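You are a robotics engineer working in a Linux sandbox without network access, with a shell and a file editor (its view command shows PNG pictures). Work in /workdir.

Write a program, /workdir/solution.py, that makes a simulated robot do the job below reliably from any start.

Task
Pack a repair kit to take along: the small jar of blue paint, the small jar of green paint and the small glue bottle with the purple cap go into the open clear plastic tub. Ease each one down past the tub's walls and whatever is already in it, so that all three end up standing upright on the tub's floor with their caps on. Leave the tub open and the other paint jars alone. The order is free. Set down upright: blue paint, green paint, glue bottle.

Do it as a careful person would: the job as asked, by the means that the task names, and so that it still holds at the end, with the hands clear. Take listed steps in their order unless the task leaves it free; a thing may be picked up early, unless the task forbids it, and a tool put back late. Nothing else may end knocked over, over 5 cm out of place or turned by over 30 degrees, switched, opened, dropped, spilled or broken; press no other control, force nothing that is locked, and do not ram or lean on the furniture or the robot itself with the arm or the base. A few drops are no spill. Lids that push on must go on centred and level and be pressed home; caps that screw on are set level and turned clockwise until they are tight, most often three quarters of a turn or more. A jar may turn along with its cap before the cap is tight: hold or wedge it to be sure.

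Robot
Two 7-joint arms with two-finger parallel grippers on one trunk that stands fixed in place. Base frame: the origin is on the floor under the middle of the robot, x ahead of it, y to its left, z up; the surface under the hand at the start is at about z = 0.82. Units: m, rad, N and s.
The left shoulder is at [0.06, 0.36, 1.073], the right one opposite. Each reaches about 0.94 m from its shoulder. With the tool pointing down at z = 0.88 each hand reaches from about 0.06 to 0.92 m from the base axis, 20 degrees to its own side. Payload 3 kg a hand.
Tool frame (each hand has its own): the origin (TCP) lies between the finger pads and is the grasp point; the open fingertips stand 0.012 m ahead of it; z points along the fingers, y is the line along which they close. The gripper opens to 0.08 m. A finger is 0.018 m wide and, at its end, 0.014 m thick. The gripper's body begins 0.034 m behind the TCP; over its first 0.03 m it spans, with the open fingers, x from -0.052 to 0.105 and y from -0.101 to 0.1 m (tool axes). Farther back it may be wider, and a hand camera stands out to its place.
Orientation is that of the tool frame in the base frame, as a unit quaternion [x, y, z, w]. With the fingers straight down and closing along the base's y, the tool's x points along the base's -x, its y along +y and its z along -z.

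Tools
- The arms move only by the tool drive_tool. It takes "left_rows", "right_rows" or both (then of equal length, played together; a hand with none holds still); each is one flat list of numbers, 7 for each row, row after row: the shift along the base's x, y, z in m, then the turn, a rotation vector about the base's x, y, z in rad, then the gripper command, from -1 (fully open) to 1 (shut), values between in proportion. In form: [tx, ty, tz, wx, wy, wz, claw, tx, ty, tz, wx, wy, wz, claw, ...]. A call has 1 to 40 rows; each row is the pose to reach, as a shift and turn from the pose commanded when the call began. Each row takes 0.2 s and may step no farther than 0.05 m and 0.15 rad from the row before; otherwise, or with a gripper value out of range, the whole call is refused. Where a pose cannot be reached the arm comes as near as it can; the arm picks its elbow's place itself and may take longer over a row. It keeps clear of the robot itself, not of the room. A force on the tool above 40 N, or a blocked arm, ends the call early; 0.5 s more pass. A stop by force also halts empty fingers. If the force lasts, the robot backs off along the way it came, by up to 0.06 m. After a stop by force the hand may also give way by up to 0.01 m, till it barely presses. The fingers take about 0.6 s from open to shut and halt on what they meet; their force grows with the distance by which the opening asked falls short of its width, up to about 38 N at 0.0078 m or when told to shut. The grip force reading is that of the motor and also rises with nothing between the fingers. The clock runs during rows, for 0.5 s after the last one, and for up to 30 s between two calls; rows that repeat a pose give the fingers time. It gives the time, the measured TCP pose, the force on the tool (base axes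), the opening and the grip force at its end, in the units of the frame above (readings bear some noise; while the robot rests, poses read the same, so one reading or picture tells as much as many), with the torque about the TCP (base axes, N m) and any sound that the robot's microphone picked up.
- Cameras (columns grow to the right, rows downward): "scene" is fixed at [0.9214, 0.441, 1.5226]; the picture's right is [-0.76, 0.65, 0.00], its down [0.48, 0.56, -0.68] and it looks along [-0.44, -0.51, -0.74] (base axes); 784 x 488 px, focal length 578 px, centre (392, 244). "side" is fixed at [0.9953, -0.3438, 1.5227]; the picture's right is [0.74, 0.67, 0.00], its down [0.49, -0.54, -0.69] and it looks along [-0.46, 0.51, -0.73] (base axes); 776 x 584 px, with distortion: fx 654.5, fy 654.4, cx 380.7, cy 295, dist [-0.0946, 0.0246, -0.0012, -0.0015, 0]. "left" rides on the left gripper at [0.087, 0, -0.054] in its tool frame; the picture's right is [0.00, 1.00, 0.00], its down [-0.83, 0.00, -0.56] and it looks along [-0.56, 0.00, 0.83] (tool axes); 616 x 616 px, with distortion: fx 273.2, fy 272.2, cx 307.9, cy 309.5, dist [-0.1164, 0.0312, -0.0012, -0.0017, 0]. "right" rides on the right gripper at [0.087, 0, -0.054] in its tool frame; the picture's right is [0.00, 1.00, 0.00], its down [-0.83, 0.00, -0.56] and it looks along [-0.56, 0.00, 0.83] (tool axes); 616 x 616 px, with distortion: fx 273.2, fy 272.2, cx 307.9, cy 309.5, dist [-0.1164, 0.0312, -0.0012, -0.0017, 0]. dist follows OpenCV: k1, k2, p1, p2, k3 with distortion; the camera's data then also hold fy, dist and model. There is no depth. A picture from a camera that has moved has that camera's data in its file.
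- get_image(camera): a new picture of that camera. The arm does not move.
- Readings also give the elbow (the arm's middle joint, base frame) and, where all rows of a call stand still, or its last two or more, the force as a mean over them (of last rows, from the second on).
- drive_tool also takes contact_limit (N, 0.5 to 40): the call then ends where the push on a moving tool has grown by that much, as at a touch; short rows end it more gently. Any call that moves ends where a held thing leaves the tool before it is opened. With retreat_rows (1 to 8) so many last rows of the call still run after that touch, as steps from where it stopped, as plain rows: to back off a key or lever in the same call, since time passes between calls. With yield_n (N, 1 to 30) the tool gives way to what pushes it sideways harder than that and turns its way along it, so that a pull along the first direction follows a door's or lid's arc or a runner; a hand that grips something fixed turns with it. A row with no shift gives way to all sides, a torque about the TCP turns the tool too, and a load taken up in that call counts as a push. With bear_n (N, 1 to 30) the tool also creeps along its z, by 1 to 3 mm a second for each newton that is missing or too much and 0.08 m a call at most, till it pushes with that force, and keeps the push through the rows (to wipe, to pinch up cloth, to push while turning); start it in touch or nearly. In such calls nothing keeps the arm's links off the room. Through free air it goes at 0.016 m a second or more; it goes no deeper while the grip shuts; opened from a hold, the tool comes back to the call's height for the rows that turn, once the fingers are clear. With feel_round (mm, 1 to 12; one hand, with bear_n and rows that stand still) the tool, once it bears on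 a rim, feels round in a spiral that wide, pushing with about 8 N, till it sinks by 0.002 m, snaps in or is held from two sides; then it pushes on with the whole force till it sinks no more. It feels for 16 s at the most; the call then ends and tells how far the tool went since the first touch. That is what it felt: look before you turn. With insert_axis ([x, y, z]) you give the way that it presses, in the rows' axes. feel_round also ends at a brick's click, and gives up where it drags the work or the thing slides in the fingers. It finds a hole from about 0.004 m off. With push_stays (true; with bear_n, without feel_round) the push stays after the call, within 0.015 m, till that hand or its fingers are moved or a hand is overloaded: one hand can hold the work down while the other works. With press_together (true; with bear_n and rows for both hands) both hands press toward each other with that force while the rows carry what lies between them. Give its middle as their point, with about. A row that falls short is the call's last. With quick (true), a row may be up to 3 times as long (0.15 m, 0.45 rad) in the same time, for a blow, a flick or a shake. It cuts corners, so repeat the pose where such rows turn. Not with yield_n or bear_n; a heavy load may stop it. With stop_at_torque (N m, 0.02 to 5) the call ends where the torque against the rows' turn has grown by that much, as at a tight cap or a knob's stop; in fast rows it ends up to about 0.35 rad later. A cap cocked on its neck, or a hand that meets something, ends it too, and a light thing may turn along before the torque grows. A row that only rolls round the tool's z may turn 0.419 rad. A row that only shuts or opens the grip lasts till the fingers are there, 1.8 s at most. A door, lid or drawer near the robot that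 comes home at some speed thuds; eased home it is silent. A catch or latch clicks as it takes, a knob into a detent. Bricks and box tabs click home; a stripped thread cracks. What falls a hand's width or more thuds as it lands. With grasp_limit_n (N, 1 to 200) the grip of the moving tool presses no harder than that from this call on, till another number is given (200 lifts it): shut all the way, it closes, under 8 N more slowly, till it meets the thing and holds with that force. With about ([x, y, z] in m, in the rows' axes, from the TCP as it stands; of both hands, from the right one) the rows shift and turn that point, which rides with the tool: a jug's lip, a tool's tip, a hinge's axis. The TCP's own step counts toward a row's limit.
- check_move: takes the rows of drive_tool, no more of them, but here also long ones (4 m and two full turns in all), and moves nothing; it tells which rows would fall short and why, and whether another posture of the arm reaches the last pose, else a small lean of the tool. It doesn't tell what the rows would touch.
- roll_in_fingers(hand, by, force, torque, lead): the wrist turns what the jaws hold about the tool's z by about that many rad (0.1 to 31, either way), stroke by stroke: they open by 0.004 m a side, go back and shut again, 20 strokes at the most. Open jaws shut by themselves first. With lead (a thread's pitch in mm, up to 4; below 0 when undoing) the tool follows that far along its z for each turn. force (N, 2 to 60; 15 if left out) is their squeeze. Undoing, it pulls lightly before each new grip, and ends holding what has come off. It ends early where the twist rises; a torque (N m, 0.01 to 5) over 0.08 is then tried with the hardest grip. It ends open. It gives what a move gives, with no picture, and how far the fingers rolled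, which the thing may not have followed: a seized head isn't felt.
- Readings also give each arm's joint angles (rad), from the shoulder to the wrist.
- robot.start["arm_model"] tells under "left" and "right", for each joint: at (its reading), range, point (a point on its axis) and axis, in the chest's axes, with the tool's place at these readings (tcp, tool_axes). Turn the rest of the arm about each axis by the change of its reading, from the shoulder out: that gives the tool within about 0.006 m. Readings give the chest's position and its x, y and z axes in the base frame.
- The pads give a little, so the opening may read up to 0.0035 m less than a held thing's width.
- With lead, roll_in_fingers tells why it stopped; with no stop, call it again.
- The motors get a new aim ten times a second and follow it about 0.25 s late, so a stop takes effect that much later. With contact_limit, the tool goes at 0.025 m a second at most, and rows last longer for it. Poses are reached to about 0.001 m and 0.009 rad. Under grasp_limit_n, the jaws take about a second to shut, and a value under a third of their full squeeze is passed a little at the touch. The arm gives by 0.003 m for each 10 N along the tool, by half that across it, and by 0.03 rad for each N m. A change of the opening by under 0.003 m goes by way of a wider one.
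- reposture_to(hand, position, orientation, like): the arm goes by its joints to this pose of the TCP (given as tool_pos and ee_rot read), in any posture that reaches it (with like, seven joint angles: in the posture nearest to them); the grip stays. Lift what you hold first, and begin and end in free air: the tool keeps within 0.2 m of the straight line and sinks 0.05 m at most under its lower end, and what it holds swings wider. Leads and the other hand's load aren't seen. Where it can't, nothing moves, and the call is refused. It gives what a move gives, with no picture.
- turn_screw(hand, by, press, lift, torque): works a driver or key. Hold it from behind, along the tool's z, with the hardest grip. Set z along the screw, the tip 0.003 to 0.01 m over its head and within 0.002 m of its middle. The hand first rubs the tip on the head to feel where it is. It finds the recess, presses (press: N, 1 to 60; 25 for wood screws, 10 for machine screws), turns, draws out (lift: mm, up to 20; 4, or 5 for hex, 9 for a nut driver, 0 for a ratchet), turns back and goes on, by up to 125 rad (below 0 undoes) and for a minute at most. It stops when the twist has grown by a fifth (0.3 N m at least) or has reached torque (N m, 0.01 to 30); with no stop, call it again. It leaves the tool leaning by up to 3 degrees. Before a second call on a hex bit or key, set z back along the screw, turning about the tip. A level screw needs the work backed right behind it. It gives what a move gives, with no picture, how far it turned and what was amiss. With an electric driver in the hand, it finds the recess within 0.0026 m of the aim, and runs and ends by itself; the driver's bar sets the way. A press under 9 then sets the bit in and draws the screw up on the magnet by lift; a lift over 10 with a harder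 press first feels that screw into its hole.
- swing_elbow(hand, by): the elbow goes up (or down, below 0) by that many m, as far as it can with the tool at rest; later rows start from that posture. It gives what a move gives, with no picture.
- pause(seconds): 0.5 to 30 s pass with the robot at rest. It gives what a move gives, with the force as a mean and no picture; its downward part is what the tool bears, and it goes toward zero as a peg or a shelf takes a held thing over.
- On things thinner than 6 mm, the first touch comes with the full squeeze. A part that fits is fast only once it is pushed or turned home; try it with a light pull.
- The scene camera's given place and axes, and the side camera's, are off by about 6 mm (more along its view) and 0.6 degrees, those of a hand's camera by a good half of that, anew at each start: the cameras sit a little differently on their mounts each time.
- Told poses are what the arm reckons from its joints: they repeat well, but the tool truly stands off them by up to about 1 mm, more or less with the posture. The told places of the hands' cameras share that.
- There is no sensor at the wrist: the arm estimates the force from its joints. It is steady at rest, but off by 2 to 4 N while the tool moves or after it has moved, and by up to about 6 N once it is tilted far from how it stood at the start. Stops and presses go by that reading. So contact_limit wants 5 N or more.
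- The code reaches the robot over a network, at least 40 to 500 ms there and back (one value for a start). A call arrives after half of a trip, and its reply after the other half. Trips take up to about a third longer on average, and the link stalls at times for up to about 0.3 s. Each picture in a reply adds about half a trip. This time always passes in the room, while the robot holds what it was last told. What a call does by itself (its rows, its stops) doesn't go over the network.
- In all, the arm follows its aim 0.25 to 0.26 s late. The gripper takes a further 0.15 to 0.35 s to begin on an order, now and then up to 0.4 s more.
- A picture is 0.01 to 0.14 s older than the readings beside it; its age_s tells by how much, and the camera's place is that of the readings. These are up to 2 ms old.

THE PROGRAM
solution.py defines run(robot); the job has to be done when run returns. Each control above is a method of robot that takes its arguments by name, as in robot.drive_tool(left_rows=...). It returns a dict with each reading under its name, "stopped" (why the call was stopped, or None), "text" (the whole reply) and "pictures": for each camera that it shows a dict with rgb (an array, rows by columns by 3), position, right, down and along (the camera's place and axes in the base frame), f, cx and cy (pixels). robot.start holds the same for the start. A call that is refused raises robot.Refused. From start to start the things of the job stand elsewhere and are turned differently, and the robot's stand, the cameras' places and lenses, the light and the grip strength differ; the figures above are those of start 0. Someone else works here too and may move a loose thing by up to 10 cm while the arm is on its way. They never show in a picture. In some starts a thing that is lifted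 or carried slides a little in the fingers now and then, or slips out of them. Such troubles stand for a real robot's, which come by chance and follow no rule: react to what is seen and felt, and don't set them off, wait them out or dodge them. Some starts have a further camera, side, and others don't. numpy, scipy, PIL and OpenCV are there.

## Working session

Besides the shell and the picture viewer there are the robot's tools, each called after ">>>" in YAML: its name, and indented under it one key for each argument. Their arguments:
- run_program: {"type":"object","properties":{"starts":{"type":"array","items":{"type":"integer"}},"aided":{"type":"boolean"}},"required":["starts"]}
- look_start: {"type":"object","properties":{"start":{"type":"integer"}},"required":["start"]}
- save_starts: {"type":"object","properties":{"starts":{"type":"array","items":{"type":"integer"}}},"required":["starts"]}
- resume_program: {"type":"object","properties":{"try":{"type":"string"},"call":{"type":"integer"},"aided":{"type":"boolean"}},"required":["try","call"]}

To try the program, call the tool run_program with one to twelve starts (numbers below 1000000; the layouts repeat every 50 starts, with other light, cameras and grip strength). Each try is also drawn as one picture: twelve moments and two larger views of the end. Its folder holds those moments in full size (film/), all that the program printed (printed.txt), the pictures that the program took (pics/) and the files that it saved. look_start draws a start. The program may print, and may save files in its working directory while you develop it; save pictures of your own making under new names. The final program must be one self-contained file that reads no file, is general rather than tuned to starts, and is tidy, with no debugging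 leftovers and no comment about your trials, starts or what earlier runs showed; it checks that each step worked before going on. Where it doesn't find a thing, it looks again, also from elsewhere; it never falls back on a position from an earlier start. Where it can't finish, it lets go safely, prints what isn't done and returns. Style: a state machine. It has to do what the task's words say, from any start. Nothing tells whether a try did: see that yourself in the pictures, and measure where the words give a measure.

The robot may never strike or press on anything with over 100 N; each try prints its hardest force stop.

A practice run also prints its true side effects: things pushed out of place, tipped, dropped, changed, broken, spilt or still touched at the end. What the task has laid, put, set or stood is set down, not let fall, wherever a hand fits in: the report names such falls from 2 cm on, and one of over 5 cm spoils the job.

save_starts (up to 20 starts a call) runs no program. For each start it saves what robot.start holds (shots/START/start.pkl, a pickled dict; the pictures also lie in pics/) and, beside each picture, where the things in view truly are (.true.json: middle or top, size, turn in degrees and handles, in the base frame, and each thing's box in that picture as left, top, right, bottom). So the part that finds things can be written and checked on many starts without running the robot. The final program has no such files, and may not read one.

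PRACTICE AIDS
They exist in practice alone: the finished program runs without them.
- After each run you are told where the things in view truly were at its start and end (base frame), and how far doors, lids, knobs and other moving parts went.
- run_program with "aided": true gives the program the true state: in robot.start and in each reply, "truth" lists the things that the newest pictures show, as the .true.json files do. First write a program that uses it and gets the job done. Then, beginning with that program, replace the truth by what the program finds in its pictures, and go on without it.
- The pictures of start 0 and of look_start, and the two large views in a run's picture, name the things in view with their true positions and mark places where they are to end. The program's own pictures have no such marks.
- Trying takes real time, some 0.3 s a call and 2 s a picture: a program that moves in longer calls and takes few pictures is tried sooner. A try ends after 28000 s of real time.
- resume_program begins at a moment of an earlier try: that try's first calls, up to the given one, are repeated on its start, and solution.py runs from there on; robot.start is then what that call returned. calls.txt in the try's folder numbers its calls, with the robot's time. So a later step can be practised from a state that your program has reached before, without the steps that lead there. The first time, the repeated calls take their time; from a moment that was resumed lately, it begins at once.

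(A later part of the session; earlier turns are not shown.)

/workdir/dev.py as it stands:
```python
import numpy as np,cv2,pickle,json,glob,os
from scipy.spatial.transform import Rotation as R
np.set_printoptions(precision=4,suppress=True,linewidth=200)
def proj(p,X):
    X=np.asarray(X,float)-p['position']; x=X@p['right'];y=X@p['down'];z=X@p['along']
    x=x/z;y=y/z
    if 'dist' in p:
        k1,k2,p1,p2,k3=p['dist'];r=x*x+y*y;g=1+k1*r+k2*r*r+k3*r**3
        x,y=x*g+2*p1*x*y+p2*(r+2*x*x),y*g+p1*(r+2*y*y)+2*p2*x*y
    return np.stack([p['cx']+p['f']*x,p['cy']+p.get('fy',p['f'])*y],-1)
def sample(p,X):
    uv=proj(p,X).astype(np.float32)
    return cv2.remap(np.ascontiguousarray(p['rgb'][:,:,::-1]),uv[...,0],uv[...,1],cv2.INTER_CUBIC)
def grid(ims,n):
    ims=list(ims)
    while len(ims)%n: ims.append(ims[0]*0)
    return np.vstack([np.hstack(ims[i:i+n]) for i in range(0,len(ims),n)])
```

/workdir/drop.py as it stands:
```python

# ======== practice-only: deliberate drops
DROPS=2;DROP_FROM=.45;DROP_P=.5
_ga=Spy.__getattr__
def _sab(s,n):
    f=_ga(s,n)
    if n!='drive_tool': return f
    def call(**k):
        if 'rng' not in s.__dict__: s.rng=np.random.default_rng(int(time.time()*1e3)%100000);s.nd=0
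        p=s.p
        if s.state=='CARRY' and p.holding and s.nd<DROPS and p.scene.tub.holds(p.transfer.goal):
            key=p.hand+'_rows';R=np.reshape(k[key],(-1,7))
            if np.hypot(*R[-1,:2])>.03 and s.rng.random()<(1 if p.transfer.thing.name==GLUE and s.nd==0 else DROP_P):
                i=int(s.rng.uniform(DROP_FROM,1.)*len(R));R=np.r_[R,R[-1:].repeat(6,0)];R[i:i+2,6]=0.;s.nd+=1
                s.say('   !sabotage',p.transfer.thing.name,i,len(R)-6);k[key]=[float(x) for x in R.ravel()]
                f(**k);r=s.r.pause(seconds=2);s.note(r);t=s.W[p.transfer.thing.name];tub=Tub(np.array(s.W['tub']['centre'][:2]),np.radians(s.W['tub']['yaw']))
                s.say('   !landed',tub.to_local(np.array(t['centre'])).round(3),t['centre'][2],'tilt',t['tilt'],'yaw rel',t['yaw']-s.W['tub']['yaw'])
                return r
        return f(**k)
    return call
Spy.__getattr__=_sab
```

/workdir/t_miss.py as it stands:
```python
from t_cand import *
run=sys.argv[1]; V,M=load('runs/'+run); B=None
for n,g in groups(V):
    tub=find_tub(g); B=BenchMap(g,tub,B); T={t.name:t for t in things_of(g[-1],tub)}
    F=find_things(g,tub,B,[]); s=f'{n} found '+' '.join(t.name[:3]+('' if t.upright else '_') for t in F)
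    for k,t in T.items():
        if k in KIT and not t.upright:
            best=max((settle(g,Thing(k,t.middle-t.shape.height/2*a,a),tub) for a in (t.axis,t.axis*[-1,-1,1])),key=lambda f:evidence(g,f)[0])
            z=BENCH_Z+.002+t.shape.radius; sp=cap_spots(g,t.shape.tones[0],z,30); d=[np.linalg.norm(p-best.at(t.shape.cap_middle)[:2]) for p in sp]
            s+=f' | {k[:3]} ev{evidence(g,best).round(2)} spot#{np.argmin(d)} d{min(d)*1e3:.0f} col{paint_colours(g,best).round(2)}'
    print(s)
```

>>> run_program:
  starts: [51,52,54,55,57,58]
  aided: true

```text
start 51: the program ran to its end; ended at 238 s after 129 calls; force stops 0; side effects: none; picture: runs/029_start51/film.png
truly, at the start (base frame, m): slate blue paint pot middle [0.8, 0.25, 0.845], turned -90.0 degrees; carry box top [0.701, 0.102, 0.824], turned -6.0 degrees; moss green paint pot middle [0.8, -0.13, 0.845], turned -90.0 degrees; super glue bottle middle [0.76, -0.23, 0.862], turned -90.0 degrees; super glue cap middle [0.76, -0.23, 0.892], turned -90.0 degrees; moss green pot lid middle [0.8, -0.13, 0.868], turned -90.0 degrees; lid middle [0.78, -0.5, 0.833], turned -90.0 degrees; yellow ochre pot lid middle [0.76, 0.35, 0.868], turned -90.0 degrees; storage tub middle [0.701, 0.102, 0.85], turned -6.0 degrees; slate blue pot lid middle [0.8, 0.25, 0.868], turned -90.0 degrees; yellow ochre paint pot middle [0.76, 0.35, 0.845], turned -90.0 degrees; pigment dish middle [0.95, -0.24, 0.826], turned -90.0 degrees
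truly, at the end (base frame, m): slate blue paint pot middle [0.743, 0.097, 0.849], turned -149.0 degrees; moss green paint pot middle [0.701, 0.104, 0.849], turned -70.0 degrees; super glue bottle middle [0.659, 0.105, 0.866], turned -69.0 degrees; yellow ochre pot lid middle [0.76, 0.35, 0.868], turned -90.0 degrees; lid middle [0.78, -0.5, 0.833], turned -90.0 degrees; yellow ochre paint pot middle [0.76, 0.35, 0.845], turned -90.0 degrees
All three stand in the tub.

start 52: the program ran to its end; ended at 269 s after 141 calls; force stops 0; side effects: none; picture: runs/029_start52/film.png
truly, at the start (base frame, m): slate blue paint pot middle [0.7, 0.25, 0.845], turned -90.0 degrees; carry box top [0.7, 0.11, 0.824], turned 63.0 degrees; moss green paint pot middle [0.7, -0.13, 0.845], turned -90.0 degrees; super glue bottle middle [0.66, -0.23, 0.862], turned -90.0 degrees; slate blue pot lid middle [0.7, 0.25, 0.868], turned -90.0 degrees; yellow ochre pot lid middle [0.66, 0.35, 0.868], turned -90.0 degrees; super glue cap middle [0.66, -0.23, 0.892], turned -90.0 degrees; yellow ochre paint pot middle [0.66, 0.35, 0.845], turned -90.0 degrees; storage tub middle [0.7, 0.11, 0.85], turned 63.0 degrees; moss green pot lid middle [0.7, -0.13, 0.868], turned -90.0 degrees; pigment dish middle [0.85, -0.24, 0.826], turned -90.0 degrees
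truly, at the end (base frame, m): slate blue paint pot middle [0.7, 0.109, 0.849], turned -76.0 degrees; carry box top [0.702, 0.109, 0.824], turned 62.0 degrees; moss green paint pot middle [0.683, 0.073, 0.849], turned -50.0 degrees; super glue bottle middle [0.721, 0.148, 0.866], turned -61.0 degrees; yellow ochre pot lid middle [0.66, 0.35, 0.868], turned -90.0 degrees; lid middle [0.68, -0.5, 0.833], turned -90.0 degrees; yellow ochre paint pot middle [0.66, 0.35, 0.845], turned -90.0 degrees; primer spray button middle [0.88, -0.535, 0.972], slid to -0.0 (shut 0.0, open 0.003)
truly, parts that move: primer spray button slides from 0 (shut) to 3 (open) mm: -0 at the start, -0 to -0 on the way, -0 at the end
All three stand in the tub.

start 54: the program ran to its end; ended at 218 s after 126 calls; force stops 0; side effects: none; picture: runs/029_start54/film.png
truly, at the start (base frame, m): slate blue paint pot middle [0.7, 0.25, 0.845], turned -90.0 degrees; carry box top [0.63, -0.011, 0.824], turned -96.0 degrees; moss green paint pot middle [0.7, -0.13, 0.845], turned -90.0 degrees; super glue bottle middle [0.66, -0.23, 0.862], turned -90.0 degrees; slate blue pot lid middle [0.7, 0.25, 0.868], turned -90.0 degrees; yellow ochre pot lid middle [0.66, 0.35, 0.868], turned -90.0 degrees; super glue cap middle [0.66, -0.23, 0.892], turned -90.0 degrees; storage tub middle [0.63, -0.011, 0.85], turned -96.0 degrees; yellow ochre paint pot middle [0.66, 0.35, 0.845], turned -90.0 degrees; moss green pot lid middle [0.7, -0.13, 0.868], turned -90.0 degrees; lid middle [0.68, -0.5, 0.833], turned -90.0 degrees; glued barrier rail middle [0.94, 0.109, 0.836], turned -106.0 degrees
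truly, at the end (base frame, m): slate blue paint pot middle [0.627, -0.008, 0.849], turned -120.0 degrees; carry box top [0.63, -0.011, 0.824], turned -96.0 degrees; moss green paint pot middle [0.633, 0.032, 0.849], turned -20.0 degrees; super glue bottle middle [0.625, -0.054, 0.866], turned 0.0 degrees; yellow ochre pot lid middle [0.66, 0.35, 0.868], turned -90.0 degrees; lid middle [0.68, -0.5, 0.833], turned -90.0 degrees; yellow ochre paint pot middle [0.66, 0.35, 0.845], turned -90.0 degrees; primer spray button middle [0.88, -0.535, 0.972], slid to -0.0 (shut 0.0, open 0.003)
truly, parts that move: primer spray button slides from 0 (shut) to 3 (open) mm: -0 at the start, -0 to -0 on the way, -0 at the end
All three stand in the tub.

start 55: the program ran to its end; ended at 315 s after 214 calls; force stops 0; side effects: pot moss green tipped; pot moss green was dropped, not set down; picture: runs/029_start55/film.png
truly, at the start (base frame, m): slate blue paint pot middle [0.75, 0.25, 0.845], turned -90.0 degrees; carry box top [0.702, 0.018, 0.824], turned 49.0 degrees; moss green paint pot middle [0.75, -0.13, 0.845], turned -90.0 degrees; super glue bottle middle [0.71, -0.23, 0.862], turned -90.0 degrees; super glue cap middle [0.71, -0.23, 0.892], turned -90.0 degrees; moss green pot lid middle [0.75, -0.13, 0.868], turned -90.0 degrees; lid middle [0.73, -0.5, 0.833], turned -90.0 degrees; slate blue pot lid middle [0.75, 0.25, 0.868], turned -90.0 degrees; storage tub middle [0.702, 0.018, 0.85], turned 49.0 degrees; yellow ochre pot lid middle [0.71, 0.35, 0.868], turned -90.0 degrees; yellow ochre paint pot middle [0.71, 0.35, 0.845], turned -90.0 degrees; pigment dish middle [0.9, -0.24, 0.826], turned -90.0 degrees; primer spray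 button middle [0.93, -0.535, 0.972], slid to -0.0 (shut 0.0, open 0.003); scouring sponge middle [0.93, -0.43, 0.836]; primer can middle [0.93, -0.535, 0.891], turned -90.0 degrees
truly, at the end (base frame, m): slate blue paint pot middle [0.703, 0.021, 0.849], turned -110.0 degrees; carry box top [0.701, 0.019, 0.824], turned 48.0 degrees; moss green paint pot middle [0.68, -0.006, 0.841], turned 29.0 degrees; super glue bottle middle [0.647, -0.017, 0.889], turned 52.0 degrees; yellow ochre pot lid middle [0.71, 0.35, 0.868], turned -90.0 degrees; lid middle [0.73, -0.5, 0.833], turned -90.0 degrees; yellow ochre paint pot middle [0.71, 0.35, 0.845], turned -90.0 degrees
truly, parts that move: primer spray button slides from 0 (shut) to 3 (open) mm: -0 at the start, -0 to -0 on the way, -0 at the end; height gauge head slides from 0 (shut) to 95 (open) mm: 60 at the start, 60 to 60 on the way, 60 at the end
Not set down upright in the tub: green paint, glue bottle

start 57: the program ran to its end; ended at 203 s after 130 calls; force stops 0; side effects: none; picture: runs/029_start57/film.png
truly, at the start (base frame, m): slate blue paint pot middle [0.8, 0.25, 0.845], turned -90.0 degrees; carry box top [0.714, 0.028, 0.824], turned 25.0 degrees; moss green paint pot middle [0.8, -0.13, 0.845], turned -90.0 degrees; super glue bottle middle [0.76, -0.23, 0.862], turned -90.0 degrees; super glue cap middle [0.76, -0.23, 0.892], turned -90.0 degrees; moss green pot lid middle [0.8, -0.13, 0.868], turned -90.0 degrees; yellow ochre pot lid middle [0.76, 0.35, 0.868], turned -90.0 degrees; storage tub middle [0.714, 0.028, 0.85], turned 25.0 degrees; slate blue pot lid middle [0.8, 0.25, 0.868], turned -90.0 degrees; yellow ochre paint pot middle [0.76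, 0.35, 0.845], turned -90.0 degrees; lid middle [0.78, -0.5, 0.833], turned -90.0 degrees; pigment dish middle [0.95, -0.24, 0.826], turned -90.0 degrees
truly, at the end (base frame, m): slate blue paint pot middle [0.751, 0.045, 0.849], turned -60.0 degrees; carry box top [0.714, 0.028, 0.824], turned 25.0 degrees; moss green paint pot middle [0.733, -0.009, 0.906], turned -51.0 degrees; super glue bottle middle [0.675, 0.01, 0.866], turned -70.0 degrees; yellow ochre pot lid middle [0.76, 0.35, 0.868], turned -90.0 degrees; lid middle [0.78, -0.5, 0.833], turned -90.0 degrees; yellow ochre paint pot middle [0.76, 0.35, 0.845], turned -90.0 degrees
truly, parts that move: primer spray button slides from 0 (shut) to 3 (open) mm: -0 at the start, -0 to -0 on the way, -0 at the end
Not set down upright in the tub: green paint

start 58: the program ran to its end; ended at 191 s after 108 calls; force stops 0; side effects: none; picture: runs/029_start58/film.png
truly, at the start (base frame, m): slate blue paint pot middle [0.75, 0.25, 0.845], turned -90.0 degrees; carry box top [0.655, 0.091, 0.824], turned 36.0 degrees; moss green paint pot middle [0.75, -0.13, 0.845], turned -90.0 degrees; super glue bottle middle [0.71, -0.23, 0.862], turned -90.0 degrees; super glue cap middle [0.71, -0.23, 0.892], turned -90.0 degrees; moss green pot lid middle [0.75, -0.13, 0.868], turned -90.0 degrees; storage tub middle [0.655, 0.091, 0.85], turned 36.0 degrees; yellow ochre pot lid middle [0.71, 0.35, 0.868], turned -90.0 degrees; slate blue pot lid middle [0.75, 0.25, 0.868], turned -90.0 degrees; yellow ochre paint pot middle [0.71, 0.35, 0.845], turned -90.0 degrees; lid middle [0.73, -0.5, 0.833], turned -90.0 degrees; pigment dish middle [0.9, -0.24, 0.826], turned -90.0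 degrees
truly, at the end (base frame, m): slate blue paint pot middle [0.657, 0.094, 0.849], turned -98.0 degrees; carry box top [0.656, 0.093, 0.824], turned 38.0 degrees; moss green paint pot middle [0.691, 0.119, 0.849], turned 74.0 degrees; super glue bottle middle [0.623, 0.069, 0.866], turned -60.0 degrees; yellow ochre pot lid middle [0.71, 0.35, 0.868], turned -90.0 degrees; lid middle [0.73, -0.5, 0.833], turned -90.0 degrees; yellow ochre paint pot middle [0.71, 0.35, 0.845], turned -90.0 degrees
All three stand in the tub.
```

```bash
cd /workdir; for d in runs/029*; do echo $d $(wc -l < $d/log.txt) $(cat $d/printed.txt); grep -E "landed|TUB|TIP|Trace|Error" $d/log.txt | cut -c1-150; done
```

```text
runs/029_start51 64 All three stand in the tub.
40.4    !landed [0.066 0.095] 0.837 tilt 90 yaw rel -6.0
146.1    !landed [-0.002 -0.001] 0.849 tilt 0 yaw rel -64.0
runs/029_start52 74 All three stand in the tub.
42.0    !landed [0.019 0.005] 0.841 tilt 90 yaw rel -25.0
146.1    !landed [0.001 0.002] 0.849 tilt 0 yaw rel -138.0
runs/029_start54 63 All three stand in the tub.
102.0    !landed [0.055 0.012] 0.867 tilt 30 yaw rel 27.0
168.5    !landed [0.035 0.001] 0.866 tilt 0 yaw rel 86.0
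runs/029_start55 72 Not set down upright in the tub: green paint, glue bottle
70.5    !landed [-0.034 -0.001] 0.841 tilt 90 yaw rel -20.0
131.2    !landed [-0.107 -0.084] 0.834 tilt 90 yaw rel -227.0
runs/029_start57 43 Not set down upright in the tub: green paint
75.4    !landed [ 0.002 -0.042] 0.906 tilt 0 yaw rel -76.0
runs/029_start58 54 All three stand in the tub.
72.1    !landed [-0.048 -0.106] 0.845 tilt 0 yaw rel -114.0
103.4    !landed [0.041 0.002] 0.849 tilt 0 yaw rel -74.0
```

```bash
cd /workdir; sed -n '12,$p' runs/029_start55/log.txt | grep -v "force on the tool changed" | cut -c1-210; echo; sed -n '12,$p' runs/029_start57/log.txt | grep -v "force on the tool changed" | cut -c1-170
```

```text
54.4 INSPECT > PLAN #16 cpu0.1 tub[0.703 0.018]49 oth[0.711 0.349] gre[ 0.749 -0.13 ] glu[ 0.71 -0.23] blu[0.703 0.02 ]
58.6 PLAN > APPROACH #16 cpu0.2 green paint right c1.0 h0.048 open0.052 pick[379.   0.] place[49. -0.] goal[ 0.675 -0.014  0.824] tilt0
62.7 APPROACH > GRASP #17 cpu0.1 
68.2 GRASP > CARRY #17 cpu0.0 gap 0.0307 dz 0.6 in hand None
70.5    !sabotage green paint 3 7
70.5    !slid green paint [ -8.   1. 114.] was [ 1.  0. 27.] tilt 90 gap 0.0 tcp [0.6755, -0.0136, 0.9555] t 73.6
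70.5    !moved tub [0.702, 0.018, 0.85] -> [0.701, 0.019, 0.85] yaw 48.0 tilt 0
70.5    !landed [-0.034 -0.001] 0.841 tilt 90 yaw rel -20.0
76.2 CARRY > BACK_OFF #17 cpu0.0 
77.6 BACK_OFF > SEARCH #17 cpu0.0 
82.6 SEARCH > SEARCH #21 cpu0.7 tub[0.701 0.019]50 glu[ 0.71 -0.23] blu[0.702 0.022] oth[0.711 0.349]
93.3 SEARCH > SEARCH #27 cpu1.1 tub[0.701 0.02 ]49 glu[ 0.709 -0.23 ] blu[0.702 0.021] oth[0.71 0.35]
101.7 SEARCH > SEARCH #33 cpu1.2 tub[0.701 0.02 ]49 glu[ 0.71 -0.23] blu[0.702 0.022] oth[0.711 0.349]
107.7 SEARCH > INSPECT #37 cpu0.7 tub[0.701 0.019]50 glu[ 0.71 -0.23] blu[0.702 0.022] oth[0.711 0.349]
114.1 INSPECT > PLAN #38 cpu0.2 tub[0.702 0.019]48 glu[ 0.71 -0.23] blu[0.703 0.02 ] oth[0.711 0.349]
118.2 PLAN > APPROACH #38 cpu0.1 glue bottle right c0.0 h0.066 open0.040 pick[368.   0.] place[388.  -0.] goal[ 0.674 -0.012  0.824] tilt0
121.7 APPROACH > GRASP #39 cpu0.1 
128.8 GRASP > CARRY #39 cpu0.0 gap 0.02 dz -0.6 in hand None
131.2    !sabotage glue bottle 6 10
131.2    !slid glue bottle [  33. -101.  157.] was [ 0. -0. 26.] tilt 90 gap 0.0 tcp [0.6737, -0.0111, 0.9906] t 135.0
131.2    !landed [-0.107 -0.084] 0.834 tilt 90 yaw rel -227.0
137.6 CARRY > BACK_OFF #39 cpu0.0 
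138.8 BACK_OFF > SEARCH #39 cpu0.0 
143.8 SEARCH > SEARCH #43 cpu0.8 tub[0.701 0.02 ]50 blu[0.702 0.022] oth[0.711 0.349] glu[ 0.692 -0.119]t90h-89
154.8 SEARCH > SEARCH #49 cpu1.2 tub[0.7   0.019]49 blu[0.701 0.021] glu[ 0.692 -0.119]t90h-89 oth[0.709 0.349]
163.2 SEARCH > SEARCH #55 cpu1.2 tub[0.701 0.019]49 blu[0.702 0.021] glu[ 0.692 -0.116]t90h-89 oth[0.711 0.349]
169.6 SEARCH > INSPECT #59 cpu0.8 tub[0.701 0.02 ]50 blu[0.702 0.022] glu[ 0.692 -0.119]t90h-89 oth[0.711 0.349]
176.1 INSPECT > SEARCH #60 cpu0.2 tub[0.701 0.019]48 blu[0.702 0.022] glu[ 0.692 -0.119]t90h-89 oth[0.711 0.349]
186.8 SEARCH > INSPECT #66 cpu1.3 tub[0.701 0.02 ]49 blu[0.701 0.021] glu[ 0.692 -0.116]t90h-89 oth[0.71 0.35]
193.7 INSPECT > SEARCH #67 cpu0.2 tub[0.701 0.019]48 blu[0.701 0.021] glu[ 0.692 -0.116]t90h-89 oth[0.71 0.35]
201.7 SEARCH > INSPECT #73 cpu1.2 tub[0.701 0.02 ]50 blu[0.702 0.022] glu[ 0.692 -0.119]t90h-89 oth[0.711 0.349]
208.2 INSPECT > PLAN #74 cpu0.2 tub[0.701 0.019]48 blu[0.702 0.02 ] glu[ 0.693 -0.117]t90h-89 oth[0.711 0.349]
213.7 PLAN > APPROACH #74 cpu1.2 glue bottle right c7.6 h0.066 open0.040 pick[-89. -45.] place[378.  45.] goal[ 0.77 -0.11  0.82] tilt0
218.3 APPROACH > GRASP #75 cpu0.2 
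224.1 GRASP > CARRY #75 cpu0.0 gap 0.0196 dz -0.3 in hand None
231.5 CARRY > AIM #75 cpu0.0 
231.5 AIM > LOWER #76 cpu0.1 
238.5 LOWER > RELEASE #76 cpu0.0 gap 0.0196 dz 0.2 in hand [16. -1. 21.]
239.9 RELEASE > WITHDRAW #76 cpu0.0 
245.5 WITHDRAW > PLAN #79 cpu0.3 
245.5 PLAN > APPROACH #79 cpu0.1 glue bottle right c0.0 h0.066 open0.040 pick[378.   0.] place[388.  -0.] goal[ 0.673 -0.013  0.824] tilt0
248.0 APPROACH > GRASP #80 cpu0.2 
254.2 GRASP > CARRY #80 cpu0.0 gap 0.02 dz 0.5 in hand None
258.6 CARRY > AIM #80 cpu0.0 
258.6 AIM > LOWER #81 cpu0.2 
263.8 LOWER > RELEASE #81 cpu0.0 gap 0.02 dz 33.4 in hand [-0.  0. 27.]
263.8    !slid glue bottle [26.  8. 38.] was [-0.  0. 27.] tilt 34 gap 0.0248 tcp [0.6734, -0.012, 0.9269] t 265.2
265.2 RELEASE > WITHDRAW #81 cpu0.0 
268.3 WITHDRAW > INSPECT #83 cpu0.1 
270.3 INSPECT > PLAN #84 cpu0.2 tub[0.7   0.019]49 blu[0.702 0.021] oth[0.711 0.349] glu[ 0.673 -0.013]
270.3 PLAN > SEARCH #84 cpu0.0 
275.8 SEARCH > SEARCH #88 cpu1.6 tub[0.7  0.02]50 blu[0.703 0.023] oth[0.711 0.349]
287.5 SEARCH > SEARCH #94 cpu1.8 tub[0.7  0.02]49 blu[0.703 0.022] oth[0.71  0.349]
296.7 SEARCH > SEARCH #100 cpu1.9 tub[0.701 0.02 ]49 blu[0.703 0.022] oth[0.711 0.35 ]
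303.4 SEARCH > INSPECT #104 cpu1.4 tub[0.7   0.019]49 blu[0.703 0.023] oth[0.711 0.349]
310.5 INSPECT > PLAN #105 cpu0.4 tub[0.701 0.019]48 blu[0.703 0.021] oth[0.711 0.349]
310.5 PLAN > FINISH #105 cpu0.0 
314.9 FINISH > END #105 cpu0.0 
314.9 END {'blue paint': ([0.703, 0.021, 0.849], 0), 'green paint': ([0.68, -0.006, 0.841], 90), 'glue bottle': ([0.647, -0.017, 0.889], 34), 'tub': ([0.701, 0.019, 0.85], 0), 'other paint': ([0.71, 0.35, 0.845

62.3 PLAN > APPROACH #16 cpu0.2 green paint right c0.7 h0.048 open0.052 pick[375.   0.] place[65. -0.] goal[0.712 0.027 0.824] tilt0
66.8 APPROACH > GRASP #17 cpu0.1 
73.1 GRASP > CARRY #17 cpu0.0 gap 0.0305 dz -0.6 in hand None
75.4    !sabotage green paint 5 9
75.4    !slid green paint [ 25. -34.  50.] was [-1. -0. 26.] tilt 0 gap 0.0 tcp [0.7126, 0.0272, 0.9562] t 79.1
75.4    !landed [ 0.002 -0.042] 0.906 tilt 0 yaw rel -76.0
81.8 CARRY > BACK_OFF #17 cpu0.0 
83.2 BACK_OFF > SEARCH #17 cpu0.0 
88.8 SEARCH > SEARCH #21 cpu0.7 tub[0.712 0.029]26 glu[ 0.758 -0.231] blu[0.749 0.047] oth[0.759 0.349]
100.5 SEARCH > SEARCH #27 cpu0.9 tub[0.712 0.028]26 glu[ 0.758 -0.231] blu[0.75  0.045] oth[0.759 0.349]
109.7 SEARCH > SEARCH #33 cpu1.0 tub[0.711 0.029]25 glu[ 0.759 -0.23 ] blu[0.75  0.045] oth[0.759 0.349] oth[1.025 0.411]t90h-92
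116.2 SEARCH > INSPECT #37 cpu0.7 tub[0.712 0.029]26 glu[ 0.758 -0.23 ] blu[0.749 0.046] oth[0.759 0.349]
123.0 INSPECT > PLAN #38 cpu0.1 tub[0.712 0.028]25 glu[ 0.758 -0.23 ] blu[0.75  0.044] oth[0.759 0.349]
127.3 PLAN > APPROACH #38 cpu0.1 glue bottle right c0.0 h0.066 open0.040 pick[375.   0.] place[35. -0.] goal[0.674 0.01  0.824] tilt0
131.2 APPROACH > GRASP #39 cpu0.1 
137.5 GRASP > CARRY #39 cpu0.0 gap 0.0196 dz 0.3 in hand None
142.9 CARRY > AIM #39 cpu0.0 
142.9 AIM > LOWER #40 cpu0.1 
151.1 LOWER > RELEASE #40 cpu0.0 gap 0.0196 dz 0.4 in hand [-2.  0. 28.]
152.6 RELEASE > WITHDRAW #40 cpu0.0 
156.1 WITHDRAW > INSPECT #42 cpu0.0 
158.4 INSPECT > PLAN #43 cpu0.2 tub[0.712 0.027]24 blu[0.749 0.045] oth[0.759 0.349] glu[0.673 0.01 ]
158.4 PLAN > SEARCH #43 cpu0.0 
164.5 SEARCH > SEARCH #47 cpu0.7 tub[0.712 0.028]25 blu[0.749 0.047] glu[0.674 0.01 ] oth[0.759 0.349]
176.2 SEARCH > SEARCH #53 cpu0.9 tub[0.712 0.028]26 blu[0.75  0.045] glu[0.674 0.01 ] oth[0.759 0.349]
185.5 SEARCH > SEARCH #59 cpu1.1 tub[0.711 0.029]25 blu[0.75  0.045] glu[0.673 0.009] oth[0.759 0.349] oth[1.026 0.411]t90h-92
192.2 SEARCH > INSPECT #63 cpu0.8 tub[0.712 0.028]26 blu[0.749 0.047] glu[0.674 0.009] oth[0.759 0.349]
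199.0 INSPECT > PLAN #64 cpu0.1 tub[0.712 0.028]25 blu[0.75  0.045] glu[0.674 0.009] oth[0.759 0.349]
199.0 PLAN > FINISH #64 cpu0.0 
203.3 FINISH > END #64 cpu0.0 
203.3 END {'blue paint': ([0.751, 0.045, 0.849], 0), 'green paint': ([0.733, -0.009, 0.906], 0), 'glue bottle': ([0.675, 0.01, 0.866], 0), 'tub': ([0.714, 0.028, 0.85], 0
```

```bash
cd /workdir && cat t_view.py; python3 t_miss.py 029_start55 | cut -c1-150 | head -6; python3 t_view.py /tmp/a.png 029_start55:17,18,19,20,23,24,37,59 029_start57:19,20,23,24,37,42,43,44
```

```text
from dev import *
import sys
out=sys.argv[1]; ims=[]
for spec in sys.argv[2:]:
    run,idx=spec.split(':')
    S=pickle.load(open(f'runs/{run}/shots.pkl','rb'))
    for i in idx.split(','):
        sel=[S[int(i)]] if i.isdigit() else [s for s in S if s[3].startswith(i)][:1]
        for s in sel:
            im=np.ascontiguousarray(s[1]['rgb'][:,:,::-1]); im=cv2.resize(im,(616,616)) if im.shape[0]!=616 else im.copy()
            cv2.putText(im,f'{run} {s[0]} {s[3]}',(5,600),0,.6,(0,255,255),2); ims.append(im[:, :])
cv2.imwrite(out,grid(ims,3))
10 found oth gre blu glu
23 found oth oth glu | gre ev[  0.43   0.09 231.84] spot#11 d10 col[0.01 0.96 0.  ]
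30 found oth oth glu | gre ev[  0.37   0.1  194.09] spot#9 d7 col[0.   0.96 0.  ]
37 found oth oth glu | gre ev[  0.42   0.13 314.35] spot#8 d10 col[0.01 0.97 0.  ]
45 found oth oth glu_ | gre ev[  0.46   0.05 250.42] spot#11 d10 col[0.05 0.93 0.  ] | glu ev[  0.63   0.52 321.73] spot#0 d4 col[0. 0. 0.]
52 found oth oth glu_ | gre ev[  0.36   0.1  207.83] spot#9 d7 col[0.   0.96 0.  ] | glu ev[  0.63   0.5  319.9 ] spot#0 d4 col[0. 0. 0.]
```

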